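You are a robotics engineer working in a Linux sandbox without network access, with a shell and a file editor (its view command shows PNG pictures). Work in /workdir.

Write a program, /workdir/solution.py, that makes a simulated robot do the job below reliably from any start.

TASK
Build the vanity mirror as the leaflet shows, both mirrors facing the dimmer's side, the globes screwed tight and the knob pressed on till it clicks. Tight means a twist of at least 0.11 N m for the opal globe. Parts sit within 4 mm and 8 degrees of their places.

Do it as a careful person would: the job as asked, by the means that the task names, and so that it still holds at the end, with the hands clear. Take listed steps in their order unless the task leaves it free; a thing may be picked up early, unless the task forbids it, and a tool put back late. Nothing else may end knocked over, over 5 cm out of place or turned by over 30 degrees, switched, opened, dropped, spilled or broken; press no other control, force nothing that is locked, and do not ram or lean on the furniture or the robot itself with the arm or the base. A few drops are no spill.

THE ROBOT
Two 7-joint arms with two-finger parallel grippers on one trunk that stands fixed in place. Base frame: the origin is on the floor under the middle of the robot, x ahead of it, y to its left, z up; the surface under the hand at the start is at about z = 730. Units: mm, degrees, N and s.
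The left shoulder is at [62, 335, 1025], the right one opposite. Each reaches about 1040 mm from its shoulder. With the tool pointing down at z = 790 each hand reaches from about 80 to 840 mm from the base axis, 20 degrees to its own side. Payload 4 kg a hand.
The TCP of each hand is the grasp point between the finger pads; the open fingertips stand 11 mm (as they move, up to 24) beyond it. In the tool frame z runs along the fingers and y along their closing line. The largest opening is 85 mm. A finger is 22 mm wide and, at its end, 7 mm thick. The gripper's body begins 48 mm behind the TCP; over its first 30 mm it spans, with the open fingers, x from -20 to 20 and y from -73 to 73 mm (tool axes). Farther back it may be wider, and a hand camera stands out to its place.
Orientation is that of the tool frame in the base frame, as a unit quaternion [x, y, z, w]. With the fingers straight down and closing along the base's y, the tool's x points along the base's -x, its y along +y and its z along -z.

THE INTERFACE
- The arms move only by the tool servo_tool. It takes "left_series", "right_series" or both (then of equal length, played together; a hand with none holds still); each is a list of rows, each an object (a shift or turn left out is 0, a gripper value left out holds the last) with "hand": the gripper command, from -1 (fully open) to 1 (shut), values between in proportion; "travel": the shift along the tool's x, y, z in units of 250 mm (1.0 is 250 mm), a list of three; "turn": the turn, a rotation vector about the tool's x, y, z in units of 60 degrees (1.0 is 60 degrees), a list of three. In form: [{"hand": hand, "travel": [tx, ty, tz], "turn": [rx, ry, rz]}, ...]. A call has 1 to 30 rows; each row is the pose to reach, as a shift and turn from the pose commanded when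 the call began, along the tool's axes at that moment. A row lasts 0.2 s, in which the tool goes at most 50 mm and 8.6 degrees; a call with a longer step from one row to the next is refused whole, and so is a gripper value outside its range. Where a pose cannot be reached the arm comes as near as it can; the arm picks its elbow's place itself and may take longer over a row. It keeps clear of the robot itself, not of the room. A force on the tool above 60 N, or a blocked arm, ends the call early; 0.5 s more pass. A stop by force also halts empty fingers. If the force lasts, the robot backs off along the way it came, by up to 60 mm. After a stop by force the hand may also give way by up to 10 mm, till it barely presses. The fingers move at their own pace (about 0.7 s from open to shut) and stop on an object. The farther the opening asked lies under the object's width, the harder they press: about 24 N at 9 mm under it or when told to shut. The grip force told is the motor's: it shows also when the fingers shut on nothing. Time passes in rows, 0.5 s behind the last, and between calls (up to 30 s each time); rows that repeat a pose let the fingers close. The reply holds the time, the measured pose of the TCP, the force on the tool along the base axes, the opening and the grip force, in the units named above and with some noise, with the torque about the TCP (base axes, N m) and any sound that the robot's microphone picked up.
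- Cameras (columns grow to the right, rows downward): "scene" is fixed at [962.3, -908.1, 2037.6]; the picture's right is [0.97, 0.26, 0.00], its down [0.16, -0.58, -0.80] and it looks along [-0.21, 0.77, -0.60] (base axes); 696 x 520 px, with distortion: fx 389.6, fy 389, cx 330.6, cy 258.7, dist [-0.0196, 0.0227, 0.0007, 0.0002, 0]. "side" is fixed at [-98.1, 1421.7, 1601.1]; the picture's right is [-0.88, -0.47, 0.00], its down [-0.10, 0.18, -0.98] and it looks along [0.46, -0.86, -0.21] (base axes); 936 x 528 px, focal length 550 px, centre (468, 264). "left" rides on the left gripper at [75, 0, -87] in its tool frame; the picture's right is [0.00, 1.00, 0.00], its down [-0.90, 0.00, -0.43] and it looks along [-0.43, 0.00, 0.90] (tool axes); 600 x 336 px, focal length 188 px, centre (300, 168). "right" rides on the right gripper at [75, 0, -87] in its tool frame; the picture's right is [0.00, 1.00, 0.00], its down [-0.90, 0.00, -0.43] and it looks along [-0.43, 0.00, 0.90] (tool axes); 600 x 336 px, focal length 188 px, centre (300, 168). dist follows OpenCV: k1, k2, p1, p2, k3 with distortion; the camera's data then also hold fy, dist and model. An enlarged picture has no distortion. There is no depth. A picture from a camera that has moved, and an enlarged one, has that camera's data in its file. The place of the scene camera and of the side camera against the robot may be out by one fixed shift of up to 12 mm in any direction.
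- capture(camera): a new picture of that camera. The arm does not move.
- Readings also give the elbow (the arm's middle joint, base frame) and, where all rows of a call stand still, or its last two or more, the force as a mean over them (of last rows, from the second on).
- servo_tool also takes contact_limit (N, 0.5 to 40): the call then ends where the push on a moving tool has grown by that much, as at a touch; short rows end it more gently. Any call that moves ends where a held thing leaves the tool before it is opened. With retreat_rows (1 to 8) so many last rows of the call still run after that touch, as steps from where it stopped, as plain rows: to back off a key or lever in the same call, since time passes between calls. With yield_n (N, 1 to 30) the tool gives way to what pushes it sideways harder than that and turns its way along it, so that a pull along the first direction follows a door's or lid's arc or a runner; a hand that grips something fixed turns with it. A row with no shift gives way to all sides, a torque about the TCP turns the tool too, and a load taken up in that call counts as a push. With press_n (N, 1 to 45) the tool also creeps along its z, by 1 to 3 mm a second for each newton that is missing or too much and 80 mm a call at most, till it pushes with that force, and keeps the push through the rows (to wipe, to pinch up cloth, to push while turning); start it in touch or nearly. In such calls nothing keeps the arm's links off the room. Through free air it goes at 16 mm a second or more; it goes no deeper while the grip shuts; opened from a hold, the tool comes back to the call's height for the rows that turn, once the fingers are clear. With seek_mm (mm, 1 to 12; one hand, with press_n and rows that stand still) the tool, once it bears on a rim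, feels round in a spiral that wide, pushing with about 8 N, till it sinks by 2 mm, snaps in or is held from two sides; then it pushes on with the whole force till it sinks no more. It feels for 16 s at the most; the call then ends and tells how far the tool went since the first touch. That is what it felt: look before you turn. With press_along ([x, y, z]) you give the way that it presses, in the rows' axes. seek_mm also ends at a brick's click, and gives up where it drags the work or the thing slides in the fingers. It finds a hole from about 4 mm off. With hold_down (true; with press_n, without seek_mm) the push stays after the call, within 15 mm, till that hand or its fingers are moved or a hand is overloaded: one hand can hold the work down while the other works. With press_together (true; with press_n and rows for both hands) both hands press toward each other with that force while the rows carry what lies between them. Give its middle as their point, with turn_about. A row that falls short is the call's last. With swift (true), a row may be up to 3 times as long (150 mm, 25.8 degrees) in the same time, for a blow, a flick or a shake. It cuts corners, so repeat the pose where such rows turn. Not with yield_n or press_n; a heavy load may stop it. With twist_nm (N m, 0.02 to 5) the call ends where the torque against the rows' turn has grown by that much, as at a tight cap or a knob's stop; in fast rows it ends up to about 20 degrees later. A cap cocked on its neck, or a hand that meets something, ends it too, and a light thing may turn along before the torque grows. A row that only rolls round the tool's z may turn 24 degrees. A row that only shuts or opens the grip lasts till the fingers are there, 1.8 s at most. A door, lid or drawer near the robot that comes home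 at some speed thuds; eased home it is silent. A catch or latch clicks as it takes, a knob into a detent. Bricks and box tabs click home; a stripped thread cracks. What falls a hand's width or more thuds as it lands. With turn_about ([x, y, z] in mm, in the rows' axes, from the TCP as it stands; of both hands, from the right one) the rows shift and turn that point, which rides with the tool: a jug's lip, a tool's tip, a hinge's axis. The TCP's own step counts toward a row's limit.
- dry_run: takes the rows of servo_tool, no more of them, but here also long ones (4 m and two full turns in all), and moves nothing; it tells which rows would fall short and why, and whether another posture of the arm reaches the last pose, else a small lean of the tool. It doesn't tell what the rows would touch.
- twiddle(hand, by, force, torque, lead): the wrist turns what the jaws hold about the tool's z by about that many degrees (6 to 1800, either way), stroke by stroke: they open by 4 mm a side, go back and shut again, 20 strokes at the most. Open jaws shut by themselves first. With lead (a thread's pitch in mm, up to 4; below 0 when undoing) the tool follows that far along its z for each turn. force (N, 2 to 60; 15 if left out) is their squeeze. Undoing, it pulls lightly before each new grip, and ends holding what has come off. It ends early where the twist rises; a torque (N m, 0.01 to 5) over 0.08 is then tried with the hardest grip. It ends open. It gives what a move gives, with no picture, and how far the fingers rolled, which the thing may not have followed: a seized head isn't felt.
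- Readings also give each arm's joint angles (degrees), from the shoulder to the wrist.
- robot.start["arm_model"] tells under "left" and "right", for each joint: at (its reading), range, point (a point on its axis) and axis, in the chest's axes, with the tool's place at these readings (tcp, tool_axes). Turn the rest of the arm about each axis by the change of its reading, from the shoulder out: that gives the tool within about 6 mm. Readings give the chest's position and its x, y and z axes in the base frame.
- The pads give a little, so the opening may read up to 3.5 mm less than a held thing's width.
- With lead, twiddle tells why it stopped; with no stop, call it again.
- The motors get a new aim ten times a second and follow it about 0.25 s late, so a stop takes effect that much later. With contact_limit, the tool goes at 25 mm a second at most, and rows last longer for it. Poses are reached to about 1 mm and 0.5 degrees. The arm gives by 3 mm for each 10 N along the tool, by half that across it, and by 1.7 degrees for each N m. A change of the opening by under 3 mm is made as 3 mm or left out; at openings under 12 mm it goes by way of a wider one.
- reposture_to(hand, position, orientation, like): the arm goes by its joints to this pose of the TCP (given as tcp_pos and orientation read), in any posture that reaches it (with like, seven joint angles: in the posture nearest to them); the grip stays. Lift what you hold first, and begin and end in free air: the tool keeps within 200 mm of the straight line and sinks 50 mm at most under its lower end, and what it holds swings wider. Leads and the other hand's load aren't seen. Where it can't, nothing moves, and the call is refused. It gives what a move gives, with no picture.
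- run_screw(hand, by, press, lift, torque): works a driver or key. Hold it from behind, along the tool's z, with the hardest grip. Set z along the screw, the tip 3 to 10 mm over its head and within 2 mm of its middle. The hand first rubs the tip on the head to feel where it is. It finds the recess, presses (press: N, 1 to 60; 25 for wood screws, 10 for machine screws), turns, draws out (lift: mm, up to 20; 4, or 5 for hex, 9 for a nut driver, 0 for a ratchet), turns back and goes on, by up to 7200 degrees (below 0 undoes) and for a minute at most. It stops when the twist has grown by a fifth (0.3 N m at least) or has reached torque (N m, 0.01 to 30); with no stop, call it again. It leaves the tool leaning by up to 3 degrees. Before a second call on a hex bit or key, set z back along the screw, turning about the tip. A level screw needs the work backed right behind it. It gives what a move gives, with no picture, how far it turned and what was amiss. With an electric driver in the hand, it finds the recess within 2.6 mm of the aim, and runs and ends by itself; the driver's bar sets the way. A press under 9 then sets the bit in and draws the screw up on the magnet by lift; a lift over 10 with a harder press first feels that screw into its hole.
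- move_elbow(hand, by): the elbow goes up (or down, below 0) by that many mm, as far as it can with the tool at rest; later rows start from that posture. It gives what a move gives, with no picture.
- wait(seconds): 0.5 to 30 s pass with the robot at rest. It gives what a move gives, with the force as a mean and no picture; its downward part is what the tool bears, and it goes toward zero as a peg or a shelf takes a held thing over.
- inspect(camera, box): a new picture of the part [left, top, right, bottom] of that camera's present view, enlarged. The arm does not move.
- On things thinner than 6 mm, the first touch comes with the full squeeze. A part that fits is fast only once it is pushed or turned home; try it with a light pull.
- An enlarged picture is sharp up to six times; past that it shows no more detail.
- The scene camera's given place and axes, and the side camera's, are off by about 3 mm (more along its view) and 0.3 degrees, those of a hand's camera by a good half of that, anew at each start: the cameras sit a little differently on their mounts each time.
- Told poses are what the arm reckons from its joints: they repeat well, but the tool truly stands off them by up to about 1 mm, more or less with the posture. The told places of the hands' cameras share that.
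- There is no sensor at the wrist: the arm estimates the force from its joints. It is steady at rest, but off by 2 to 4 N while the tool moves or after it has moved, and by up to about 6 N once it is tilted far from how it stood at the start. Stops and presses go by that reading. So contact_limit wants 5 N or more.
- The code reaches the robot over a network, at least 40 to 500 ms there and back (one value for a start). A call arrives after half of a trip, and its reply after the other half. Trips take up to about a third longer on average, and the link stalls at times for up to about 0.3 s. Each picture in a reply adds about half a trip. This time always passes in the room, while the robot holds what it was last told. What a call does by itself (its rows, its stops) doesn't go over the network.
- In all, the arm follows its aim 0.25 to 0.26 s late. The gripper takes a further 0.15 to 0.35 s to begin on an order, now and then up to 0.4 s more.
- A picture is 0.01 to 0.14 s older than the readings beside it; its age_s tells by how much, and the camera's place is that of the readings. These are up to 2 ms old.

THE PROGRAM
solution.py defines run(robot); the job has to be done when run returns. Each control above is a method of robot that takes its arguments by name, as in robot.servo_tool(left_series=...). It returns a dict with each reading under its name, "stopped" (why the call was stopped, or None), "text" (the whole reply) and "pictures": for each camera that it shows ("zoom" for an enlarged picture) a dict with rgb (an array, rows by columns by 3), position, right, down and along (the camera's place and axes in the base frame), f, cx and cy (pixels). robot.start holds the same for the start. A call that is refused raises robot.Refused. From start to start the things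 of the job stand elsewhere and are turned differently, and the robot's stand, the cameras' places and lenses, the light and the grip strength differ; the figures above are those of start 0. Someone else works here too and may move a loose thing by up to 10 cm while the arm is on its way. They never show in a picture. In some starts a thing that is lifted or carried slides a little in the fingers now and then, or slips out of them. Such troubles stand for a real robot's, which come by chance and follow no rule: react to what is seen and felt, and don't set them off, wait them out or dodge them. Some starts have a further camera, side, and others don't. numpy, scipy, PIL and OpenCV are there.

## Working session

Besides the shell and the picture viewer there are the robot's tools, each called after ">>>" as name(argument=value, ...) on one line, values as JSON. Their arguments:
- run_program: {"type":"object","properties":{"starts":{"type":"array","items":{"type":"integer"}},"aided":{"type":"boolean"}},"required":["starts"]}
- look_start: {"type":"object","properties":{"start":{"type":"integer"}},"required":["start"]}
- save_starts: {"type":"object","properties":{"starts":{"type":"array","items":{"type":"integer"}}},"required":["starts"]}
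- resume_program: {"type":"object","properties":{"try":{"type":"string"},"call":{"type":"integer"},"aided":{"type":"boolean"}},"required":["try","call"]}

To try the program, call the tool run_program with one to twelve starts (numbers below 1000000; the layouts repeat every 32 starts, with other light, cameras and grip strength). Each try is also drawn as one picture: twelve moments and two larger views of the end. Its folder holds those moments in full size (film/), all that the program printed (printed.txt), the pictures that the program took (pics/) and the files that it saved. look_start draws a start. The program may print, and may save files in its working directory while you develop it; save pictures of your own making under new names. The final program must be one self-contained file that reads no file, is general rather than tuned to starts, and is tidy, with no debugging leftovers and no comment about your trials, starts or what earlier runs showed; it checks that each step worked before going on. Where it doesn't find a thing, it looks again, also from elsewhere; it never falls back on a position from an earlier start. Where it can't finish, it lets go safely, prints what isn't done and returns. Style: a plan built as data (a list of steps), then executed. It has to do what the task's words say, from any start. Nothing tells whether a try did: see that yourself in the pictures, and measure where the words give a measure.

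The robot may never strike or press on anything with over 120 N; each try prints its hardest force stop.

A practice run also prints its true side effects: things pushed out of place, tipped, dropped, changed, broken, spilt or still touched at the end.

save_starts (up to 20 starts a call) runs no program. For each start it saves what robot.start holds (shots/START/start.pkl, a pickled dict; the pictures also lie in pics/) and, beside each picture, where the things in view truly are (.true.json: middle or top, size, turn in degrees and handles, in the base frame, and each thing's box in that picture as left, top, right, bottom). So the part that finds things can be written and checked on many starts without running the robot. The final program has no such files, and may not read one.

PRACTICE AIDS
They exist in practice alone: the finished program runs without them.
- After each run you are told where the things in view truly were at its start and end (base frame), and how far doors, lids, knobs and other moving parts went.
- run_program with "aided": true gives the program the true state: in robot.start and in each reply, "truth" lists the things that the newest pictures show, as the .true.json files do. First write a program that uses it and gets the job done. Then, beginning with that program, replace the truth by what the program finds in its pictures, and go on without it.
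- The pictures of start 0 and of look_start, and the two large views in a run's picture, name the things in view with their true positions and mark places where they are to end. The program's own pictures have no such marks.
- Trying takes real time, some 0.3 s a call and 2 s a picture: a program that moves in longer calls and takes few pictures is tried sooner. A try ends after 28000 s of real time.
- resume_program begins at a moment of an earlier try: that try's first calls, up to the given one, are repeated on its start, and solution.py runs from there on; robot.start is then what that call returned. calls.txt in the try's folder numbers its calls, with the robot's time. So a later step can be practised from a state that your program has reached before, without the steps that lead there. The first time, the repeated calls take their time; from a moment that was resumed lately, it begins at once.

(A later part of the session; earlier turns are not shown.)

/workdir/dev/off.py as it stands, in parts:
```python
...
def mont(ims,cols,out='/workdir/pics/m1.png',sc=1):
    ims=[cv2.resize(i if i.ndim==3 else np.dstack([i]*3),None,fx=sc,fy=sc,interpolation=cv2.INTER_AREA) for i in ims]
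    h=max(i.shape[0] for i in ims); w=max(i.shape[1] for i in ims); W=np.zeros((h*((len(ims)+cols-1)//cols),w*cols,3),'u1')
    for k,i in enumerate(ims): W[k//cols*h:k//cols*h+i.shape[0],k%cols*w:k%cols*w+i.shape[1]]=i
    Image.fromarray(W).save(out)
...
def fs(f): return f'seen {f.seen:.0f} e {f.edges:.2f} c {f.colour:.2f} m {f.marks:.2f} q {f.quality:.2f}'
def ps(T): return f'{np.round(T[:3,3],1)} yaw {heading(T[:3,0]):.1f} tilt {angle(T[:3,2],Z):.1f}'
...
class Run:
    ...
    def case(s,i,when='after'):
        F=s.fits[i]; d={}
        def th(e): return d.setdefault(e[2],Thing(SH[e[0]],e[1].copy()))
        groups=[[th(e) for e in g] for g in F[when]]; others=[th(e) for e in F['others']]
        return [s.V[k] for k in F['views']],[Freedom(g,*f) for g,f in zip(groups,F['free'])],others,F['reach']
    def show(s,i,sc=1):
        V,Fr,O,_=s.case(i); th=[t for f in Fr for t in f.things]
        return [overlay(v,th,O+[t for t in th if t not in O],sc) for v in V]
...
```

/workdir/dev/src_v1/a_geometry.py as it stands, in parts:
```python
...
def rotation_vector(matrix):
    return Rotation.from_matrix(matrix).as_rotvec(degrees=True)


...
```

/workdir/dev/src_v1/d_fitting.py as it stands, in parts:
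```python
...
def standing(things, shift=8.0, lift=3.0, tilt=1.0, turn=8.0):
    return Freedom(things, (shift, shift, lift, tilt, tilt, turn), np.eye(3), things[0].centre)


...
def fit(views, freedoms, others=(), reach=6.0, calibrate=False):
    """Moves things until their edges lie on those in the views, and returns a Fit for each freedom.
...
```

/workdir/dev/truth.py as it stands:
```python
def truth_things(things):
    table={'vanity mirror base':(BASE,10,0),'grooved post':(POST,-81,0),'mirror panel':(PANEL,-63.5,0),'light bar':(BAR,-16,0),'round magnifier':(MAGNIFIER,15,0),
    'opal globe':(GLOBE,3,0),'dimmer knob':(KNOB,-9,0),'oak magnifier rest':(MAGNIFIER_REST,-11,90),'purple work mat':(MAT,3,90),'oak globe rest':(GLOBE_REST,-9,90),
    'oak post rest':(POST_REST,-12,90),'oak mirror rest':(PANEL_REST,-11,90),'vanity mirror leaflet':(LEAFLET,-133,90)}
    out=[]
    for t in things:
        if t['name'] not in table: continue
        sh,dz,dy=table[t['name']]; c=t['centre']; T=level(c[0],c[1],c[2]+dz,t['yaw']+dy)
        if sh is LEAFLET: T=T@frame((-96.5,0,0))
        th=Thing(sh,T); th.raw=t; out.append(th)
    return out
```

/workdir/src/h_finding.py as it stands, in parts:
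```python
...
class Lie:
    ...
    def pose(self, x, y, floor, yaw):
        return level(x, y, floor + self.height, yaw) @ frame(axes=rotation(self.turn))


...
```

```bash
cd /workdir; cat src/d_fitting.py; cat dev/replay_held.py dev/held_stats.py | head -120
```

```text
# ---------------------------------------------------------------- fitting a shape's edges to pictures

class Tracing:
    """Points along the edges of a thing that one view should show, in the thing's own frame."""

    def __init__(self, view, thing, others):
        self.view, self.thing = view, thing
        eye, shape = view.camera[:3, 3], thing.shape
        own_eye = local(thing.pose, eye)
        ends, inside, tones, marks, outlines = [], [], [], [], []
        for solid in shape.solids:
            edges, outline = solid.edges(own_eye)
            ends.append(edges)
            inside.append(np.tile(solid.centre, (len(edges), 1)))
            tones += [solid.tone if flag else None for flag in outline]
            marks += list(outline & solid.telling)
            outlines += list(outline)
        for line, facing in shape.marks:
            if np.dot(unit(own_eye - line[0]), facing) > 0.2:
                ends.append(np.stack([line[:-1], line[1:]], axis=1))
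                inside.append(np.tile(line.mean(axis=0), (len(line) - 1, 1)))
                tones += [None] * (len(line) - 1)
                marks += [True] * (len(line) - 1)
                outlines += [False] * (len(line) - 1)
        ends = np.vstack(ends)
        pixels, _ = view.project(carried(thing.pose, ends))
        spans = norm(pixels[:, 1] - pixels[:, 0], axis=1)
        counts = np.clip(np.round(spans / 7), 1, 80).astype(int)
        edge = np.repeat(np.arange(len(ends)), counts)
        share = (np.arange(len(edge)) - np.repeat(np.cumsum(counts) - counts, counts) + 0.5) / counts[edge]
        along = (ends[:, 1] - ends[:, 0])[edge]
        points = ends[edge, 0] + share[:, None] * along
        placed = carried(thing.pose, points)
        pixels, depth = view.project(placed)
        keep = view.holds(pixels) & (depth > 30) & (spans[edge] > 0.5)
        for solid in shape.solids:
            keep[keep] = ~solid.hides(own_eye, points[keep])
        nearby = [other for other in others if other is not thing and
                  norm(np.cross(other.centre - eye, unit(thing.centre - eye))) < other.shape.radius + shape.radius]
        for pose, solid in view.screens + [(other.pose, solid) for other in nearby for solid in other.shape.solids]:
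            keep[keep] = ~solid.hides(local(pose, eye), local(pose, placed[keep]), 0.8)
        self.points, self.along, self.inside = points[keep], unit(along[keep]), np.vstack(inside)[edge][keep]
        self.length = ((spans / counts)[edge] * depth / view.f)[keep]
        self.tone, self.mark = np.array(tones, object)[edge][keep], np.array(marks)[edge][keep]
        self.outline = np.array(outlines)[edge][keep]

    def project(self, camera):
        """Each point's pixel, the edge's outward normal there and the mm that a pixel spans."""
        pixels, depth = self.view.project(carried(self.thing.pose, self.points), camera)
        ahead, _ = self.view.project(carried(self.thing.pose, self.points + self.along), camera)
        inside, _ = self.view.project(carried(self.thing.pose, self.inside), camera)
        normals = unit(ahead - pixels)[:, ::-1] * (1, -1)
        normals *= np.where(np.sum(normals * (pixels - inside), axis=1) < 0, -1, 1)[:, None]
        return pixels, normals, depth / self.view.f

    def match(self, camera, reach):
        """Looks across each edge, up to reach mm either way, for the likeliest step in colour."""
        pixels, normals, scale = self.project(camera)
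        half = np.maximum(reach / scale, 2.5)
        count = int(np.clip(half.max(), 4, 40))
        pitch = half / count
        offsets = np.arange(-count - 4, count + 5) * pitch[:, None]
        line = pixels[:, None] + offsets[..., None] * normals[:, None]
        beside = 1.5 * (normals[:, ::-1] * (1, -1))[:, None]
        colour = sum(sampled(self.view.lab, line + k * beside) for k in (-1, 0, 1)) / 3
        step = np.zeros(offsets.shape)
        step[:, 1:-1] = norm(colour[:, 2:] - colour[:, :-2], axis=2) / np.minimum(pitch, 1.5)[:, None]
        merit = step / (step + 12.0)
        self.within, self.beyond = np.ones(offsets.shape), np.zeros(offsets.shape)
        for tone in set(self.tone) - {None}:
            rows = self.tone == tone
            depth = (np.maximum(1.2 / scale[rows], 3.0)[:, None] * normals[rows])[:, None]
            self.within[rows] = sampled(self.view.tones[tone], line[rows] - depth)
            self.beyond[rows] = sampled(self.view.tones[tone], line[rows] + depth)
        merit *= (0.4 + 0.6 * self.within) * (1 - 0.4 * self.beyond) * np.exp(-0.5 * (offsets / half[:, None]) ** 2)
        peak = (step >= np.roll(step, 1, axis=1)) & (step > np.roll(step, -1, axis=1)) & (step > 2.5)
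        merit *= peak & (np.abs(offsets) <= half[:, None]) & self.view.holds(line, 1)
        row, best = np.arange(len(pixels)), np.clip(merit.argmax(axis=1), 1, offsets.shape[1] - 2)
        before, at, after = (step[row, best + k] for k in (-1, 0, 1))
        fine = np.clip(0.5 * (before - after) / np.minimum(before - 2 * at + after, -1e-6), -0.5, 0.5)
        self.found = pixels + ((offsets[row, best] + fine * pitch)[:, None] * normals)
        self.strength = np.where(merit[row, best] > 0, np.clip(at / 8.0, 0, 1), 0.0)
        self.within, self.beyond = self.within[:, count + 4], self.beyond[:, count + 4]
        self.glare = sampled(self.view.glare, pixels[:, None] + np.array([[-3], [0], [3]]) * normals[:, None]).min(axis=1)

    def errors(self, camera):
        """How far each found edge lies from the model's in mm, its spread, and the way that closes the gap."""
        pixels, normals, scale = self.project(camera)
        slope = (pixels - self.view.middle) / self.view.f
        way = np.column_stack([normals, -np.sum(normals * slope, axis=1)]) @ camera[:3, :3].T
        return np.sum((self.found - pixels) * normals, axis=1) * scale, np.hypot(0.3, 0.5 * scale), way


@dataclass
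class Fit:
    """How well a model lies on the pictures; all but seen (mm of edge) are shares."""
    seen: float = 0.0
    edges: float = 0.0
    colour: float = 0.0
    marks: float = 0.0

    @property
    def quality(self):
        return self.edges * (0.6 + 0.4 * self.colour) * min(self.seen / 50, 1.0)

    @property
    def merit(self):
        return self.quality + 0.5 * self.marks


@dataclass
class Freedom:
    """How far things that move as one may be off: three shifts and three turns about the pivot, along the axes."""
    things: list
    spreads: tuple
    axes: np.ndarray
    pivot: np.ndarray


LEVEL = 0.01


def standing(things, shift=8.0, lift=3.0, tilt=1.0, turn=8.0):
    return Freedom(things, (shift, shift, lift, tilt, tilt, turn), np.eye(3), things[0].centre)


def motion(change, axes, pivot):
    """A shift and a turn about the pivot, both given along the axes."""
    turn = rotation(axes @ change[3:])
    return frame(pivot + axes @ change[:3] - turn @ pivot, turn)


def fit(views, freedoms, others=(), reach=6.0, calibrate=False):
    """Moves things until their edges lie on those in the views, and returns a Fit for each freedom.

    The others may hide edges. Fitted along with them are a small drift of each camera place, a swell
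    of the outlines by blur and, with calibrate, the errors of the cameras.
    """
    groups = {thing: k for k, freedom in enumerate(freedoms) for thing in freedom.things}
    sources = list({view.source: None for view in views}) if calibrate else []
    stations = {view: next(first for first in views if apart(first.told, view.told)[0] < 1) for view in views}
    unknowns = {("pose", k): freedom.spreads for k, freedom in enumerate(freedoms)}
    unknowns.update({("error", source): Camera.PLAY for source in sources})
    unknowns.update({("drift", view): (np.hypot(0.35, 0.002 * norm(view.told[:3, 3] - freedoms[0].pivot)),) * 3
                     for view in stations.values()})
    unknowns.update({("swell", view, k): (0.25,) for view in views for k in range(len(freedoms))})
    ends = np.cumsum([len(spreads) for spreads in unknowns.values()])
    slots = {key: slice(end - len(spreads), end) for (key, spreads), end in zip(unknowns.items(), ends)}
    spreads = np.concatenate(list(unknowns.values()))
    state = np.zeros(len(spreads))
    poses, errors = {thing: thing.pose for thing in groups}, {source: source.error for source in sources}
    screens = [*groups, *(other for other in others if other not in groups)]

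    def camera(view):
        return shifted(view.camera, state[slots["drift", stations[view]]])

    def equations(tracing, tolerance):
        view, group = tracing.view, groups[tracing.thing]
        error, spread, way = tracing.errors(camera(view))
        error -= tracing.outline * state[slots["swell", view, group]]
        weight = tracing.strength * np.minimum(tracing.length / 12, 0.5) * np.where(tracing.outline | tracing.mark, 1, 0.3)
        weight /= spread ** 2 * (1 + (error / np.maximum(spread * 1.2, tolerance)) ** 2)
        points, axes = carried(tracing.thing.pose, tracing.points), freedoms[group].axes
        lever = np.radians(np.cross(points - freedoms[group].pivot - axes @ state[slots["pose", group]][:3], way))
        slopes = np.zeros((len(points), len(state)))
        slopes[:, slots["pose", group]] = np.hstack([way @ axes, lever @ axes])
        slopes[:, slots["drift", stations[view]]] = -way
        slopes[:, slots["swell", view, group]] = tracing.outline[:, None]
        if calibrate:
            lever, axes = np.radians(np.cross(points - view.camera[:3, 3], way)), view.told[:3, :3]
            slopes[:, slots["error", view.source]] = -np.hstack([way @ axes, lever @ axes])
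        return slopes.T @ (slopes * weight[:, None]), slopes.T @ (weight * error)

    for span in [reach * 0.6 ** k for k in range(8) if reach * 0.6 ** k > 1.5] + [1.5, 1.2]:
        tracings = [Tracing(view, thing, screens) for view in views for thing in groups if view.shows(thing)]
        tracings = [tracing for tracing in tracings if len(tracing.points) > 3]
        for anew in (True, False, True, False):
            normal, pull = np.diag(1 / spreads ** 2), -state / spreads ** 2
            for tracing in tracings:
                if anew:
                    tracing.match(camera(tracing.view), span)
                more = equations(tracing, span * (0.35 if anew else 0.25))
                normal, pull = normal + more[0], pull + more[1]
            state += np.linalg.solve(normal, pull)
            for thing, k in groups.items():
                thing.pose = motion(state[slots["pose", k]], freedoms[k].axes, freedoms[k].pivot) @ poses[thing]
            for source in sources:
                source.error = motion(state[slots["error", source]], np.eye(3), np.zeros(3)) @ errors[source]
    return [judge([(tracing, camera(tracing.view)) for tracing in tracings if tracing.thing in freedom.things])
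            for freedom in freedoms]


def judge(tracings):
    """Rates a fit by the share of its edges that the pictures bear out.

    Short edges across a thing count for more than their length, as they alone fix it lengthwise. An edge that is
    missing where the picture is burnt out counts for little.
    """
    if not tracings:
        return Fit()
    rows = []
    for tracing, camera in tracings:
        tracing.match(camera, 1.5)
        error, spread, _ = tracing.errors(camera)
        way = np.abs(tracing.along).argmax(axis=1)
        worth = (1 - 0.75 * tracing.glare * (1 - tracing.strength)) / np.sqrt(np.bincount(way, tracing.length)[way] + 10)
        rows.append(np.column_stack([tracing.length, worth, tracing.strength * np.exp(-0.5 * (error / (2 * spread)) ** 2),
                                     tracing.within * (1 - 0.7 * tracing.beyond), np.not_equal(tracing.tone, None),
                                     tracing.mark]))
    length, worth, support, colour, toned, mark = np.vstack(rows).T
    weight = length * worth * (1 + toned)
    return Fit(length.sum(), np.sum(support * weight) / weight.sum(),
               np.sum(colour * length * toned) / max(np.sum(length * toned), 1e-6),
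               (np.sum(support * length * mark) + 2.5) / (np.sum(length * mark) + 5.0))


def best_fit(views, thing, poses, freedom, others, reach, doubt=0.0):
    """Fits a thing from each of the poses and keeps the best result; it has to beat the first by the doubt."""
    results = []
    for pose in poses:
        thing.pose = pose
        result = fit(views, [freedom()], others, reach)[0]
        results.append((result.merit - doubt * bool(results), result, thing.pose))
    _, result, thing.pose = max(results, key=lambda entry: entry[0])
    return result
"""replays the sights of logged runs with the present measure_held"""
from off import *
def sights(R):
    out=[]; 
    for i,F in enumerate(R.fits):
        if F['free'][0][0][1]==.5 and F['free'][0][0][4]==3:
            if out and out[-1][0]==F['views']: out[-1][1].append(i)
            else: out.append((F['views'],[i]))
    return out
class A: pass
NAMES={POST:'grooved post',PANEL:'mirror panel',BAR:'light bar',MAGNIFIER:'round magnifier',GLOBE:'opal globe',KNOB:'dimmer knob'}
def replay(pat,shapes):
    R=Run(pat); arm=A(); prev=None; line=[]
    for vs,idx in sights(R):
        V,Fr,O,_=R.case(idx[0],'before'); part=Fr[0].things[0]
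        if part.shape not in shapes: continue
        if len(line)>LIM: break
        poses=[p for p,_ in V[0].robot]; arm.pose=min(poses,key=lambda p:norm(p[:3,3]-part.centre)); arm.load=part
        key=R.fits[idx[0]]['before'][0][0][2]; n=R.raw[vs[0]]['n']
        between=[F for F in R.fits[prev[1]:idx[0]] if len(F['views'])==1] if prev else 1
        if between: arm.as_gripped=inv(arm.pose)@part.pose; line.append('|'+part.shape.name[:4])
        prev=(key,idx[-1])
        L=R.fits[idx[-1]]; ids=[e[2] for e in L['before'][1]] if len(L['before'])>1 else []
        hosts=[o for o,e in zip(O,R.fits[idx[0]]['others']) if e[2] in ids]; hosts.sort(key=lambda h:h.shape is not BASE)
        old=Thing(part.shape,L['after'][0][0][1])
        tr=min([t for t in V[0].truth if t['name']==NAMES[part.shape]] or [None],key=lambda t:t and norm(part.centre-t['centre']))
        try: f=measure_held(V,arm,World(O),hosts)
        except Trouble: line.append('TROUBLE'); continue
        if tr is None: continue
        hb=[t for t in V[0].truth if t['name']=='vanity mirror base']; eo=en=0
        if hosts and hosts[0].shape is BASE and hb:
            en=(hosts[0].centre-hb[0]['centre']); eo=carried(L['after'][1][0][1],BASE.centre)-hb[0]['centre']
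        e=[norm((t.centre-tr['centre']-b)[:2]) for t,b in((old,eo),(part,en))]; tl=[abs(angle(t.pose[:3,2],Z)-tr['tilt']) for t in(old,part)]
        ALL.append((part.shape.name,*e,*tl)); line.append(f'{e[0]:.0f}>{e[1]:.0f}'+(f'(t{tl[0]:.0f}>{tl[1]:.0f})' if max(tl)>3.5 else ''))
    print(pat,' '.join(line),flush=True)
ALL=[]; import os; LIM=int(os.environ.get('LIM',99))
shapes=[SH[s] for s in sys.argv[1].split(',')]
for pat in sys.argv[2:]: replay(pat,shapes)
for s in shapes:
    a=np.array([e[1:] for e in ALL if e[0]==s.name]); print(s.name,len(a),'rms old,new pos / tilt',np.round(np.sqrt((a**2).mean(0)),2))
"""first sights of each carry: merit and true error of the as-gripped pose against the best other hypothesis"""
from off import *
NAMES={POST:'grooved post',PANEL:'mirror panel',BAR:'light bar',MAGNIFIER:'round magnifier',GLOBE:'opal globe',KNOB:'dimmer knob'}
def sights(R):
    out=[]
    for i,F in enumerate(R.fits):
        if F['free'][0][0][1]==.5 and F['free'][0][0][4]==3:
            if out and out[-1][0]==F['views']: out[-1][1].append(i)
            else: out.append((F['views'],[i]))
    return out
def go(pat):
    R=Run(pat); prev=None; k=0
    for vs,idx in sights(R):
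        V,Fr,O,_=R.case(idx[0],'before'); part=Fr[0].things[0]
        pose=min([p for p,_ in V[0].robot],key=lambda p:norm(p[:3,3]-part.centre))
        new=[F for F in R.fits[prev:idx[0]] if len(F['views'])==1] if prev else 1
        prev=idx[-1]
        if new: ag=inv(pose)@part.pose; k=0
        k+=1
        if k>2 or part.shape in (POST,BAR) and k>1: continue
        tr=min([t for t in V[0].truth if t['name']==NAMES[part.shape]] or [None],key=lambda t:t and norm(part.centre-t['centre']))
        if tr is None: continue
        play=np.array(HANDLING[part.shape].play); axes=pose[:3,:3]; gripped=pose@ag
        point=min(HANDLING[part.shape].points,key=lambda p:norm(carried(ag,p)))
        fr=lambda: Freedom([part],play,axes,carried(part.pose,point))
        def varied(pose,slides=[(0,0)],turns=[0*Z]): return [motion(np.array([x,0,z,*t]),axes,carried(pose,point))@pose for x,z in slides for t in turns]
        ways=np.eye(3)[play[3:]>1]; down=-axes[2,::2]
        def res(f): return (f.merit,f.quality,norm(part.centre-tr['centre']),abs(angle(part.pose[:3,2],Z)-tr['tilt']),offset_from(part,gripped))
        a=res(best_fit(V,part,[gripped],fr,O,3.5))
        b=res(best_fit(V,part,varied(gripped,np.outer((6,-6),down))+varied(gripped,turns=[*ways*8,*ways*-8]),fr,O,3.5))
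        best_fit(V,part,[part.pose]+varied(gripped,lathe([(6,0),(12,0)],count=8)[:,:2]),fr,O,5)
        c=res(best_fit(V,part,varied(part.pose,turns=np.outer((0,9,-9,20,-20),Y)),fr,O,5))
        print(pat,part.shape.name[:4],k,idx[0],*['| m%.2f q%.2f e%.1f t%.0f o%.1f'%x for x in (a,b,c)],flush=True)
for p in sys.argv[1:]: go(p)
```

```bash
cd /workdir; d=runs/045_start50020; awk '/build_in.*mirror panel/{f=1} /build_in.*light bar/{f=0} f' $d/debug.txt | grep -v best | cut -c1-170 | tail -n +68; sed -n 1,127p $d/debug.txt | grep -v 'best#' | cut -c1-170 | tail -40
```

```text
370 sight (call 253) left 
370     fit#1018 v120+3 mirror panel s1000 e0.89 m0.50 q0.84 362.3,-47.7,892.4 y-120.4 t0.8 mv 2.2/0.2 T 1.6,1.2,-0.1 y-120 t1
370     fit#1018 v120+3 base s3302 e0.82 m0.87 q0.71 344.0,-35.0,767.2 y-120.5 t0.1 mv 1.2/0.2 T 1.0,-2.0,1.7 y-120 t0
375   call 257 servo_tool {'contact_limit': 6.0} stop: stopped in row 5 (left hand): the force on the tool changed by as much as w heard: None pos [362.5, -46.7, 1007.0] 
375 sight (call 257) left 
375     fit#1044 v123+3 mirror panel s991 e0.91 m0.50 q0.87 359.8,-51.6,886.7 y-120.3 t4.4 mv 5.6/4.3 T 2.3,1.6,-1.0 y-120 t4
375     fit#1044 v123+3 base s3240 e0.80 m0.84 q0.69 343.9,-35.0,766.8 y-120.6 t0.1 mv 0.8/0.1 T 0.9,-2.0,1.3 y-120 t0
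379 sight (call 261) left 
379     fit#1070 v126+3 mirror panel s1013 e0.91 m0.50 q0.86 358.9,-52.7,907.7 y-120.4 t4.4 mv 6.0/4.3 T 1.4,0.5,-0.0 y-120 t4
379     fit#1070 v126+3 base s3404 e0.78 m0.87 q0.66 344.0,-34.9,766.9 y-120.4 t0.0 mv 0.9/0.2 T 1.0,-1.9,1.4 y-120 t0
383 sight (call 266) left 
383     fit#1096 v129+3 mirror panel s1070 e0.76 m0.50 q0.71 363.6,-45.2,900.9 y-120.4 t0.9 mv 4.3/3.3 T 2.2,2.0,-2.6 y-120 t0
383     fit#1096 v129+3 base s3291 e0.80 m0.83 q0.68 344.1,-35.1,767.2 y-120.4 t0.0 mv 1.2/0.0 T 1.1,-2.1,1.7 y-120 t0
383 lower (call 269) left  
388 sight (call 271) left 
388     fit#1122 v132+3 mirror panel s992 e0.89 m0.50 q0.85 362.7,-47.2,892.2 y-120.4 t1.0 mv 5.9/4.4 T 1.1,0.8,-0.3 y-120 t1
388     fit#1122 v132+3 base s3126 e0.85 m0.87 q0.73 343.9,-35.1,766.8 y-120.5 t0.1 mv 0.8/0.1 T 0.9,-2.1,1.3 y-120 t0
392   call 275 servo_tool {'contact_limit': 6.0} stop: stopped in row 5 (left hand): the force on the tool changed by as much as w heard: None pos [361.7, -48.2, 1009.0] 
392 sight (call 275) left 
392     fit#1148 v135+3 mirror panel s1023 e0.90 m0.50 q0.87 360.7,-51.2,889.0 y-120.4 t3.7 mv 2.2/0.1 T 1.7,1.4,-0.7 y-120 t4
392     fit#1148 v135+3 base s3139 e0.80 m0.84 q0.69 343.6,-35.1,767.1 y-120.7 t0.2 mv 1.2/0.3 T 0.6,-2.1,1.6 y-120 t0
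396 sight (call 279) left 
396     fit#1174 v138+3 mirror panel s1023 e0.89 m0.50 q0.84 361.2,-49.9,907.8 y-120.4 t3.3 mv 2.1/0.2 T 2.1,1.2,0.1 y-120 t3
396     fit#1174 v138+3 base s3229 e0.84 m0.85 q0.73 344.2,-34.8,767.1 y-120.4 t0.0 mv 1.2/0.3 T 1.2,-1.8,1.6 y-120 t0
400 sight (call 284) left 
400     fit#1200 v141+3 mirror panel s1043 e0.89 m0.50 q0.83 363.7,-45.5,902.6 y-120.3 t0.2 mv 2.0/0.1 T 1.6,1.3,0.1 y-120 t0
400     fit#1200 v141+3 base s3258 e0.79 m0.83 q0.67 344.0,-35.1,767.1 y-120.4 t0.0 mv 1.1/0.1 T 1.0,-2.1,1.6 y-120 t0
400 lower (call 287) left  
405   call 289 servo_tool {'contact_limit': 6.0} stop: stopped in row 4 (left hand): the force on the tool changed by as much as w heard: None pos [360.8, -51.9, 1013.7] 
406 sight (call 290) left 
406     fit#1226 v144+3 mirror panel s1039 e0.89 m0.50 q0.84 363.3,-47.6,907.2 y-120.3 t0.1 mv 1.8/0.1 T 1.2,1.4,-0.3 y-120 t0
406     fit#1226 v144+3 base s3334 e0.80 m0.83 q0.68 344.1,-35.2,766.9 y-120.4 t0.0 mv 1.0/0.0 T 1.1,-2.2,1.4 y-120 t0
410 sight (call 295) left 
410     fit#1252 v147+3 mirror panel s1047 e0.91 m0.50 q0.86 362.7,-46.2,903.0 y-120.3 t0.1 mv 2.2/0.2 T 1.7,0.8,-0.5 y-120 t0
410     fit#1252 v147+3 base s3247 e0.81 m0.84 q0.68 344.0,-35.2,767.0 y-120.4 t0.0 mv 1.0/0.0 T 1.0,-2.2,1.5 y-120 t0
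410 lower (call 298) left  
416 sight (call 300) left 
416     fit#1278 v150+3 mirror panel s1007 e0.90 m0.50 q0.86 364.5,-48.5,892.8 y-120.3 t0.5 mv 1.8/0.2 T 1.7,1.1,-0.7 y-120 t1
416     fit#1278 v150+3 base s3359 e0.78 m0.79 q0.66 344.1,-35.1,766.9 y-120.5 t0.2 mv 0.9/0.3 T 1.1,-2.1,1.4 y-120 t0
420   call 304 servo_tool {'contact_limit': 6.0} stop: stopped in row 6 (left hand): the force on the tool changed by as much as w heard: None pos [363.4, -49.0, 1005.1] 
420 sight (call 304) left 
420     fit#1304 v153+3 mirror panel s985 e0.91 m0.50 q0.87 361.4,-53.4,886.3 y-120.4 t5.4 mv 7.6/5.5 T 1.4,0.8,-0.5 y-120 t5
420     fit#1304 v153+3 base s3329 e0.76 m0.79 q0.64 343.6,-35.2,766.9 y-120.6 t0.2 mv 1.0/0.2 T 0.7,-2.2,1.4 y-120 t0
424 sight (call 308) left 
424     fit#1330 v156+3 mirror panel s1040 e0.91 m0.50 q0.86 359.6,-55.0,907.1 y-120.5 t5.6 mv 7.3/5.3 T 1.7,1.3,-0.7 y-120 t6
424     fit#1330 v156+3 base s3296 e0.78 m0.80 q0.67 343.9,-35.2,766.8 y-120.3 t0.0 mv 0.9/0.3 T 0.9,-2.2,1.3 y-120 t0
428 sight (call 313) left 
428     fit#1356 v159+3 mirror panel s1042 e0.81 m0.50 q0.76 362.0,-46.0,902.0 y-120.1 t0.6 mv 8.2/4.9 T 1.0,0.3,-1.5 y-120 t0
428     fit#1356 v159+3 base s3158 e0.82 m0.83 q0.69 343.5,-35.3,766.7 y-120.3 t0.0 mv 0.8/0.0 T 0.5,-2.3,1.2 y-120 t0
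428 lower (call 316) left  
433 sight (call 318) left 
433     fit#1382 v162+3 mirror panel s995 e0.78 m0.50 q0.73 364.5,-43.3,889.2 y-120.1 t0.9 mv 6.2/4.0 T 1.2,0.7,-2.3 y-120 t1
433     fit#1382 v162+3 base s3171 e0.85 m0.90 q0.71 343.7,-35.4,767.0 y-120.3 t0.0 mv 1.0/0.0 T 0.7,-2.4,1.5 y-120 t0
447 sight (call 323) left 
447     fit#1408 v165+3 mirror panel s570 e0.83 m0.50 q0.77 366.2,-40.4,764.8 y-120.1 t3.7 mv 3.4/1.2 T 2.1,1.0,-2.9 y-120 t1
447     fit#1408 v165+3 base s2690 e0.85 m0.78 q0.72 343.8,-34.8,766.5 y-120.2 t0.0 mv 0.8/0.1 T 0.8,-1.8,1.0 y-120 t0
456 sight (call 328) left 
456     fit#1434 v168+3 mirror panel s1049 e0.89 m0.50 q0.84 363.7,-45.0,909.0 y-120.1 t0.5 mv 1.3/0.1 T 0.9,0.5,-0.5 y-120 t1
456     fit#1434 v168+3 base s3213 e0.83 m0.88 q0.70 344.0,-34.9,766.7 y-120.3 t0.0 mv 0.7/0.1 T 1.0,-1.9,1.2 y-120 t0
460 sight (call 333) left 
460     fit#1460 v171+3 mirror panel s1046 e0.89 m0.50 q0.85 362.1,-46.2,902.1 y-120.1 t0.2 mv 0.7/0.2 T 1.3,-0.2,-0.4 y-120 t0
460     fit#1460 v171+3 base s3087 e0.84 m0.85 q0.71 343.7,-35.3,766.6 y-120.3 t0.0 mv 0.7/0.0 T 0.7,-2.3,1.1 y-120 t0
460 lower (call 336) left  
465 sight (call 338) left 
465     fit#1486 v174+3 mirror panel s996 e0.90 m0.50 q0.86 362.9,-44.5,890.3 y-120.1 t0.2 mv 0.7/0.2 T 1.1,0.4,-0.2 y-120 t0
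465     fit#1486 v174+3 base s3069 e0.83 m0.85 q0.70 343.8,-35.1,766.7 y-120.3 t0.1 mv 0.7/0.1 T 0.8,-2.1,1.2 y-120 t0
479 sight (call 343) left 
479     fit#1512 v177+3 mirror panel s591 e0.94 m0.50 q0.89 362.8,-44.9,765.9 y-120.2 t0.2 mv 0.4/0.2 T 0.6,-1.1,0.4 y-120 t0
479     fit#1512 v177+3 base s2696 e0.84 m0.75 q0.71 343.6,-34.8,766.6 y-120.2 t0.0 mv 0.7/0.1 T 0.6,-1.8,1.1 y-120 t0
479 let_go (call 346) left
484 check_seat (call 348) mirror panel 
484 front_view (call 350) mirror panel
489     fit#1515 v180+3 mirror panel s1479 e0.89 m0.85 q0.87 363.0,-46.0,766.2 y-120.2 t0.3 mv 0.9/0.2 T 0.7,-2.0,0.7 y-120 t0
489     fit#1515 v180+3 base s4351 e0.83 m0.80 q0.70 343.9,-34.2,766.4 y-120.3 t0.0 mv 0.7/0.1 T 1.0,-1.2,0.9 y-120 t0
0 take_stock (call 0)
82     find ['leaflet'] [('leaflet', '590.7,-20.4,735.0 y-0.3 t0.0', np.float64(1.41), '')]
82     find ['base', 'light bar', 'mirror panel'] [('base', '340.5,-32.7,766.1 y-120.6 t0.0', np.float64(1.62), 'T -2.5,0.3,0.6 y-120 t0'), ('light bar', '515.8,-218.4,73
82     find ['post rest', 'globe rest', 'magnifier rest'] [('magnifier rest', '288.8,-350.5,735.4 y-2.4 t0.0', np.float64(1.7), 'T -3.2,0.5,-0.6 y-92 t0'), ('globe rest',
82     find ['post', 'globe', 'magnifier', 'knob'] [('globe', '487.4,-419.7,753.6 y2.4 t69.5', np.float64(1.62), 'T -3.1,-0.1,0.8 y-177 t71'), ('globe', '344.3,-216.2,754
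82 calibrate (call 50)
154     fit#297 v18+23 base s17041 e0.94 m0.77 q0.91 343.0,-33.3,766.1 y-120.4 t0.0 mv 0.6/0.1 T 0.0,-0.3,0.6 y-120 t0
154     fit#297 v18+23 globe rest s9166 e0.93 m0.77 q0.89 402.2,-326.0,737.0 y177.8 t0.0 mv 2.9/0.2 T -0.8,-1.0,1.0 y-92 t0
154     fit#297 v18+23 magnifier rest s1427 e0.97 m0.88 q0.92 291.0,-351.9,736.9 y-2.2 t0.0 mv 3.0/0.2 
154     fit#297 v18+23 post rest s3849 e0.93 m0.50 q0.79 311.6,198.2,736.0 y-2.1 t0.0 mv 2.5/0.3 T 0.6,-0.8,0.5 y-92 t0
154     fit#298 v3+15 mat s57517 e0.94 m0.50 q0.92 387.6,-35.3,735.3 y-2.1 t0.0 mv 3.1/0.1 T -0.4,-1.3,-0.7 y-92 t0
154     fit#299 v3+15 leaflet s4191 e0.92 m0.50 q0.91 592.9,-21.0,734.8 y-0.1 t0.0 mv 2.3/0.2 T -0.6,-1.1,4.3 y-90 t0
154     fit#300 v3+15 light bar s9535 e0.90 m0.85 q0.85 518.1,-219.1,736.6 y86.5 t0.8 mv 2.5/0.2 T -0.1,-1.0,0.6 y87 t0
154     fit#301 v3+15 mirror panel s5010 e0.94 m0.92 q0.92 468.8,242.5,740.1 y-92.2 t0.1 mv 1.8/0.5 T 0.7,-0.4,-0.4 y-92 t0
154     fit#302 v3+15 panel rest s1847 e0.94 m0.50 q0.70 468.4,242.4,735.8 y-2.2 t0.0 mv 1.5/0.1 T 0.4,-0.6,-0.2 y-92 t0
154     fit#303 v3+15 globe s634 e0.93 m0.77 q0.92 489.3,-420.4,754.4 y2.3 t68.6 mv 2.2/1.0 T -1.1,-0.9,1.5 y-177 t71
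154     fit#304 v3+15 globe s1127 e0.89 m0.83 q0.87 346.6,-216.9,754.3 y64.9 t69.9 mv 2.4/0.9 T -0.4,-0.8,1.6 y-113 t71
154     fit#305 v3+15 globe s1016 e0.94 m0.81 q0.91 282.9,-282.2,754.6 y-19.3 t69.9 mv 2.1/0.5 T -0.2,-0.7,1.9 y161 t71
154     fit#306 v3+15 post s2192 e0.82 m0.73 q0.74 310.3,163.2,740.3 y178.9 t0.0 mv 3.4/0.5 T 0.3,-0.7,-0.7 y178 t0
154     fit#307 v3+15 post s1607 e0.82 m0.82 q0.77 313.5,233.9,740.1 y-91.3 t0.2 mv 1.3/1.5 T 0.3,-0.4,-0.9 y-92 t0
154     fit#308 v3+15 knob s675 e0.87 m0.50 q0.82 223.2,-199.4,736.8 y-0.4 t2.1 mv 2.4/1.0 T -0.8,-0.7,0.8 y60 t0
154     fit#309 v3+15 magnifier s1172 e0.81 m0.73 q0.71 289.7,-466.9,792.8 y-165.9 t0.4 mv 2.4/0.9 T -0.2,-1.0,0.8 y-166 t0
154     fit#310 v3+15 globe s531 e0.91 m0.83 q0.89 598.9,-285.6,749.6 y-166.7 t70.0 mv 7.1/1.6 T -1.7,-1.0,2.8 y-45 t71
```

```bash
cd /workdir; cat dev/off.py; cat src/c_pictures.py; cat dev/picviews.py | head -40
```

```text
import pickle,glob,time,sys,types,json
exec(''.join(open(f).read() for f in sorted(glob.glob('/workdir/src/*.py')))+open('/workdir/dev/truth.py').read())
from PIL import Image
class FakeArm:
    def __init__(s,side): s.name=side; s.balance=np.ones(3,"f4"); s.error=np.eye(4); s.arm=side!='scene'; s.play=(2,2,2.5,.2,.2,.2) if s.arm else (10,10,10,.35,.35,.35)
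def mkview(d,arms):
    v=View.__new__(View); v.source=arms[d['side']]
    if 'tool' in d: d=dict(d,told=d['tool']@d['on_tool'],robot=[(d['tool'],[block(*b.T)*(1,k,1) for b in hand_boxes(d['opening'])[:5] for k in(1,-1)])])
    for k in ('told','robot','rgb','f','middle'): setattr(v,k,d[k])
    if v.rgb.ndim<3: v.rgb=cv2.imdecode(v.rgb,1)
    v.tag=d.get('tag'); v.thing=d.get('thing'); return v
def load(start):
    f=sorted(glob.glob(f'/workdir/runs/0[01]0_start{start}/data.pkl')+glob.glob(f'/workdir/runs/00*_start{start}/data.pkl'))[-1]
    log,tr=pickle.load(open(f,'rb')); arms={s:FakeArm(s) for s in('left','right')}
    return [mkview(d,arms) for d in log],truth_things(tr),arms
STARTS=[1,2,3,5,6,7,8,9,10,15]
def mont(ims,cols,out='/workdir/pics/m1.png',sc=1):
    ims=[cv2.resize(i if i.ndim==3 else np.dstack([i]*3),None,fx=sc,fy=sc,interpolation=cv2.INTER_AREA) for i in ims]
    h=max(i.shape[0] for i in ims); w=max(i.shape[1] for i in ims); W=np.zeros((h*((len(ims)+cols-1)//cols),w*cols,3),'u1')
    for k,i in enumerate(ims): W[k//cols*h:k//cols*h+i.shape[0],k%cols*w:k%cols*w+i.shape[1]]=i
    Image.fromarray(W).save(out)
def overlay(v,things,others=(),sc=1):
    im=cv2.resize(v.rgb,None,fx=sc,fy=sc,interpolation=cv2.INTER_CUBIC)
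    for th in things:
        t=Tracing(v,th,others)
        if len(t.points)==0: continue
        for p in t.project(v.camera)[0]: cv2.circle(im,tuple(np.round(((p+.5)*sc-.5)*4).astype(int)),3,(0,255,0),-1,cv2.LINE_AA,2)
    return im
def fs(f): return f'seen {f.seen:.0f} e {f.edges:.2f} c {f.colour:.2f} m {f.marks:.2f} q {f.quality:.2f}'
def ps(T): return f'{np.round(T[:3,3],1)} yaw {heading(T[:3,0]):.1f} tilt {angle(T[:3,2],Z):.1f}'
def calib(V,T):
    b=[t for t in T if t.shape is BASE][0]; p0=b.pose.copy()
    f=fit([v for v in V if v.tag=='calib'],[standing([b],10,1.5,LEVEL,5)],T,5,True)[0]
    return b,p0,f
def crop(v,th,T,rad,size=330,sc=2,pt=None):
    im=overlay(v,[th],T,sc); p,d=v.project(th.centre if pt is None else pt); c=((p+.5)*sc).astype(int); r=int(rad*v.f/d*sc)
    im=cv2.copyMakeBorder(im,r+200,r+200,r+200,r+200,0); c=c+200
    return cv2.resize(im[c[1]:c[1]+2*r,c[0]:c[0]+2*r],(size,size),interpolation=cv2.INTER_AREA)
def toneim(v):
    t=v.tones; cols=dict(white=(255,255,255),brass=(255,255,0),oak=(110,60,20),pink=(255,0,0),purple=(0,0,160))
    im=np.zeros(v.rgb.shape,np.float32)
    for k in ('purple','oak','white','pink','brass'):
        im=im*(1-t[k][...,None])+t[k][...,None]*cols[k]
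    return im.astype('u1')
SH={s.name:s for s in (BASE,POST,PANEL,BAR,GLOBE,MAGNIFIER,KNOB,MAT,LEAFLET,POST_REST,PANEL_REST,GLOBE_REST,MAGNIFIER_REST)}
class Run:
    def __init__(s,pat):
        s.dir=sorted(glob.glob(f'/workdir/runs/{pat}'))[-1]
        s.raw,s.fits=pickle.load(open(s.dir+'/data.pkl','rb')); s.arms={k:FakeArm(k) for k in('left','right','scene')}
        s.V=[mkview(d,s.arms) for d in s.raw]
        for v,d in zip(s.V,s.raw): v.truth=d['truth']
        for k,m in s.fits[-1]['mounts'].items(): s.arms[k].error=m
    def case(s,i,when='after'):
        F=s.fits[i]; d={}
        def th(e): return d.setdefault(e[2],Thing(SH[e[0]],e[1].copy()))
        groups=[[th(e) for e in g] for g in F[when]]; others=[th(e) for e in F['others']]
        return [s.V[k] for k in F['views']],[Freedom(g,*f) for g,f in zip(groups,F['free'])],others,F['reach']
    def show(s,i,sc=1):
        V,Fr,O,_=s.case(i); th=[t for f in Fr for t in f.things]
        return [overlay(v,th,O+[t for t in th if t not in O],sc) for v in V]
def crops(R,idx,rad=45,size=330):
    ims=[]
    for i in idx:
        V,Fr,O,_=R.case(i); g=Fr[0].things[0]; th=[t for f in Fr for t in f.things]
        for v in V:
            im=overlay(v,[g],O+[t for t in th if t not in O],2)
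            p,d=v.project(g.centre); c=((p+.5)*2).astype(int); r=int(rad*v.f/d*2)
            im=cv2.copyMakeBorder(im,r+600,r+600,r+600,r+600,0); c=c+600
            ims.append(cv2.resize(im[c[1]:c[1]+2*r,c[0]:c[0]+2*r],(size,size),interpolation=cv2.INTER_AREA))
    return ims

# ---------------------------------------------------------------- pictures

def between(values, a, b, c=np.inf, d=np.inf):
    """1 from b to c, falling to 0 at a and at d."""
    rising = np.clip((values - a) / (b - a), 0, 1)
    return rising if c == np.inf else rising * np.clip((d - values) / (d - c), 0, 1)


def tones_of(rgb):
    """How much each pixel looks like each material."""
    hue, saturation, value = cv2.split(cv2.cvtColor(rgb, cv2.COLOR_RGB2HSV))
    warm = wrap(hue)
    gilt = saturation + 0.2 * between(warm, 30, 43) + 0.3 * between(warm, 42, 52)
    glare = 0.5 * between(rgb.min(axis=2), 0.88, 0.96)
    purple = between(hue, 235, 250, 302, 315) * between(saturation, 0.10, 0.17) * between(value, 0.95, 0.85)
    return {"white": between(saturation, 0.20, 0.12) * between(value, 0.45, 0.62),
            "brass": np.maximum(between(warm, 10, 18, 62, 72) * between(gilt, 0.58, 0.70) * between(value, 0.1, 0.2), glare),
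            "oak": between(warm, 18, 25, 50, 60) * between(saturation, 0.10, 0.18, 0.58, 0.68) * between(value, 0.3, 0.5),
            "pink": np.maximum(between(warm, -62, -48, -8, 2) * between(saturation, 0.08, 0.16)
                               * between(value + saturation, 0.7, 0.9), glare),
            "paper": between(saturation, 0.36, 0.26) * between(value, 0.3, 0.45) * (1 - purple), "purple": purple}


def white_balance(rgb, mat_hue=274.0):
    """Gains for red, green and blue that take out a warm or cool cast, which shows in the hue of the mat."""
    smooth = cv2.GaussianBlur(rgb.astype(np.float32) / 255, (0, 0), 1.5)
    hue, saturation, value = cv2.split(cv2.cvtColor(smooth, cv2.COLOR_RGB2HSV))
    mat = (np.abs(hue - mat_hue) < 58) & (saturation > 0.18) & (value > 0.15) & (value < 0.8)
    if mat.mean() < 0.03:
        return np.ones(3, np.float32)
    gains = np.float32(np.linspace(0.85, 1.15, 61)[:, None] ** (-1, 0, 0.7))
    hues = cv2.cvtColor(gains[None] * np.median(smooth[mat], axis=0), cv2.COLOR_RGB2HSV)[0, :, 0]
    return gains[np.abs(hues - mat_hue).argmin()]


def camera_pose(picture):
    """The told pose of a picture's camera, with the columns right, down and along."""
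    axes = np.array([picture[key] for key in ("right", "down", "along")]).T
    return frame(picture["position"], Rotation.from_matrix(axes).as_matrix())


class Camera:
    """A hand's camera; error is how far it truly sits off its told pose."""

    ON_TOOL = frame((75.0, 0.0, -87.0), np.array([Y, unit((-0.9026, 0, -0.4305)), unit((-0.4305, 0, 0.9026))]).T)
    PLAY = (2, 2, 3.5, 0.2, 0.2, 0.2)

    def __init__(self, link, name):
        self.link, self.name, self.error = link, name, np.eye(4)
        self.whole = link.robot.start["pictures"][name]
        self.balance = white_balance(self.whole["rgb"])

    def enlarged(self, tool, points, border=12.0):
        """An enlarged picture that holds the points, with the tool at that pose."""
        seen, f = local(tool @ self.ON_TOOL @ self.error, points), self.whole["f"]
        size, depth = np.array(self.whole["rgb"].shape[1::-1], float), np.maximum(seen[:, 2:], 20.0)
        pixels, border = (self.whole["cx"], self.whole["cy"]) + f * seen[:, :2] / depth, f * border / depth
        low, high = np.clip((pixels - border).min(axis=0), 0, size), np.clip((pixels + border).max(axis=0), 0, size)
        extent = size * max(1 / 6, *((high - low) / size))
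        corner = np.clip((low + high - extent) / 2, 0, size - extent)
        box = np.round([*corner, *(corner + extent)]).astype(int).tolist()
        return self.link.call("inspect", camera=self.name, box=box)["pictures"]["zoom"]


class View:
    """A picture, and the boxes (with their poses) round the parts of the robot that may be in its way."""

    def __init__(self, picture, source, robot):
        self.source, self.robot, self.told = source, robot, camera_pose(picture)
        self.rgb, self.f, self.middle = picture["rgb"], picture["f"], np.array([picture["cx"], picture["cy"]]) - 0.5

    @property
    def camera(self):
        return self.told @ self.source.error

    @property
    def smooth(self):
        return cv2.GaussianBlur(self.rgb.astype(np.float32) / 255, (0, 0), 0.9)

    @cached_property
    def lab(self):
        return cv2.cvtColor(self.smooth, cv2.COLOR_RGB2Lab)

    @cached_property
    def glare(self):
        """How far each pixel is burnt out to white."""
        return between(self.smooth.min(axis=2), 0.84, 0.94)

    @cached_property
    def tones(self):
        balanced = self.smooth * (self.source.balance + (1 - self.source.balance) * self.glare[..., None])
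        return {name: tone.astype(np.float32) for name, tone in tones_of(balanced.astype(np.float32)).items()}

    @cached_property
    def screens(self):
        return [(pose, Solid(corners)) for pose, boxes in self.robot for corners in boxes
                if self.holds(self.project(carried(pose, corners))[0], -600).any()]

    def project(self, points, camera=None):
        seen = local(self.camera if camera is None else camera, points)
        depth = np.maximum(seen[..., 2:], 1.0)
        return self.middle + self.f * seen[..., :2] / depth, depth[..., 0]

    def holds(self, pixels, border=3):
        return np.all((pixels >= border) & (pixels <= np.array(self.rgb.shape[1::-1]) - 1 - border), axis=-1)

    def shows(self, thing):
        """Whether some of the thing may be in the picture."""
        pixel, depth = self.project(thing.centre)
        return self.holds(pixel, -2 * self.f * thing.shape.radius / max(depth - thing.shape.radius, 1.0))

    def cover(self, placed_solids, grow=0.0):
        """The pixels that the (pose, solid) pairs cover, grown by some mm."""
        mask = np.zeros(self.rgb.shape[:2], np.uint8)
        for pose, solid in placed_solids:
            pixels, depth = self.project(carried(pose, solid.corners))
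            if depth.min() > 5:
                outline = cv2.convexHull(np.round(pixels).astype(np.int32))
                cv2.fillConvexPoly(mask, outline, 1)
                cv2.polylines(mask, [outline], True, 1, int(np.clip(2 * grow * self.f / np.median(depth), 1, 40)))
        return mask.astype(bool)


def sampled(image, pixels):
    """The image's values at an n x m array of pixel positions."""
    return cv2.remap(image, pixels.astype(np.float32), None, cv2.INTER_LINEAR, borderMode=cv2.BORDER_REPLICATE)

from off import *
def picviews(run,lo,hi):
    arm=FakeArm('left'); V=[]
    for f in sorted(glob.glob(f'/workdir/runs/{run}/pics/*_zoom.png')):
        n=int(f.split('/')[-1].split('_')[0])
        if lo<=n<=hi:
            d=json.load(open(f[:-3]+'json')); d['rgb']=np.array(Image.open(f).convert('RGB'))
            tool=camera_pose(d)@inv(Camera.ON_TOOL)
            v=View(d,arm,[(tool,[block(*b.T)*(1,k,1) for b in hand_boxes(85)[:5] for k in(1,-1)])]); v.n=n; V.append(v)
    return V
```

```bash
cd /workdir; export PYTHONPATH=$PYTHONPATH:/workdir/dev; cat > /tmp/a1.py <<'E'
from off import *
R=Run('045_start50020')
for k,a in R.arms.items(): print(k,np.round(a.error[:3,3],2),np.round(rotation_vector(a.error[:3,:3]),2))
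V,Fr,O,_=R.case(602,'after')
for v in V: print(v.source.name,np.round(v.told[:3,3]),np.round(v.told[:3,2],2),round(v.f))
base=Fr[1].things[0]; p0=[t.pose.copy() for t in Fr[1].things]
tr=[t for t in V[0].truth if t['name']=='vanity mirror base'][0]; print(tr)
for v in V:
    for t,p in zip(Fr[1].things,p0): t.pose=p.copy()
    f=fit([v],[standing(Fr[1].things,8,0.3,0.05,3)],O+Fr[0].things,4)[0]
    print(v.source.name,fs(f),np.round(base.centre-tr['centre'],1),ps(base.pose))
for t,p in zip(Fr[1].things,p0): t.pose=p.copy()
mont(R.show(602,1),2)
E
python /tmp/a1.py
```

```text
left [ 0.52 -0.32  0.01] [-0.02  0.05  0.05]
right [0.25 2.79 0.89] [ 0.13 -0.07 -0.23]
scene [0. 0. 0.] [0. 0. 0.]
left [ 404.   22. 1138.] [-0.22 -0.37 -0.9 ] 188
right [ 255. -640. 1178.] [ 0.43  0.37 -0.82] 684
left [ 404.   22. 1138.] [-0.22 -0.37 -0.9 ] 336
{'name': 'vanity mirror base', 'centre': [343.0, -33.0, 756.0], 'size': [260.0, 110.0, 41.0], 'yaw': -120.0, 'tilt': 0, 'foot_top_z': [736.0, 777.0]}
left seen 944 e 0.79 c 0.84 m 0.74 q 0.74 [ 1.9 -1.3  1.6] [344.9 -34.3 767.1] yaw -120.4 tilt 0.0
right seen 1760 e 0.80 c 0.43 m 0.90 q 0.62 [-0.5 -1.5  1.5] [342.5 -34.5 767. ] yaw -120.4 tilt 0.0
left seen 948 e 0.84 c 0.84 m 0.56 q 0.78 [ 1.7 -1.6  1.5] [344.7 -34.6 767. ] yaw -120.4 tilt 0.0
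```

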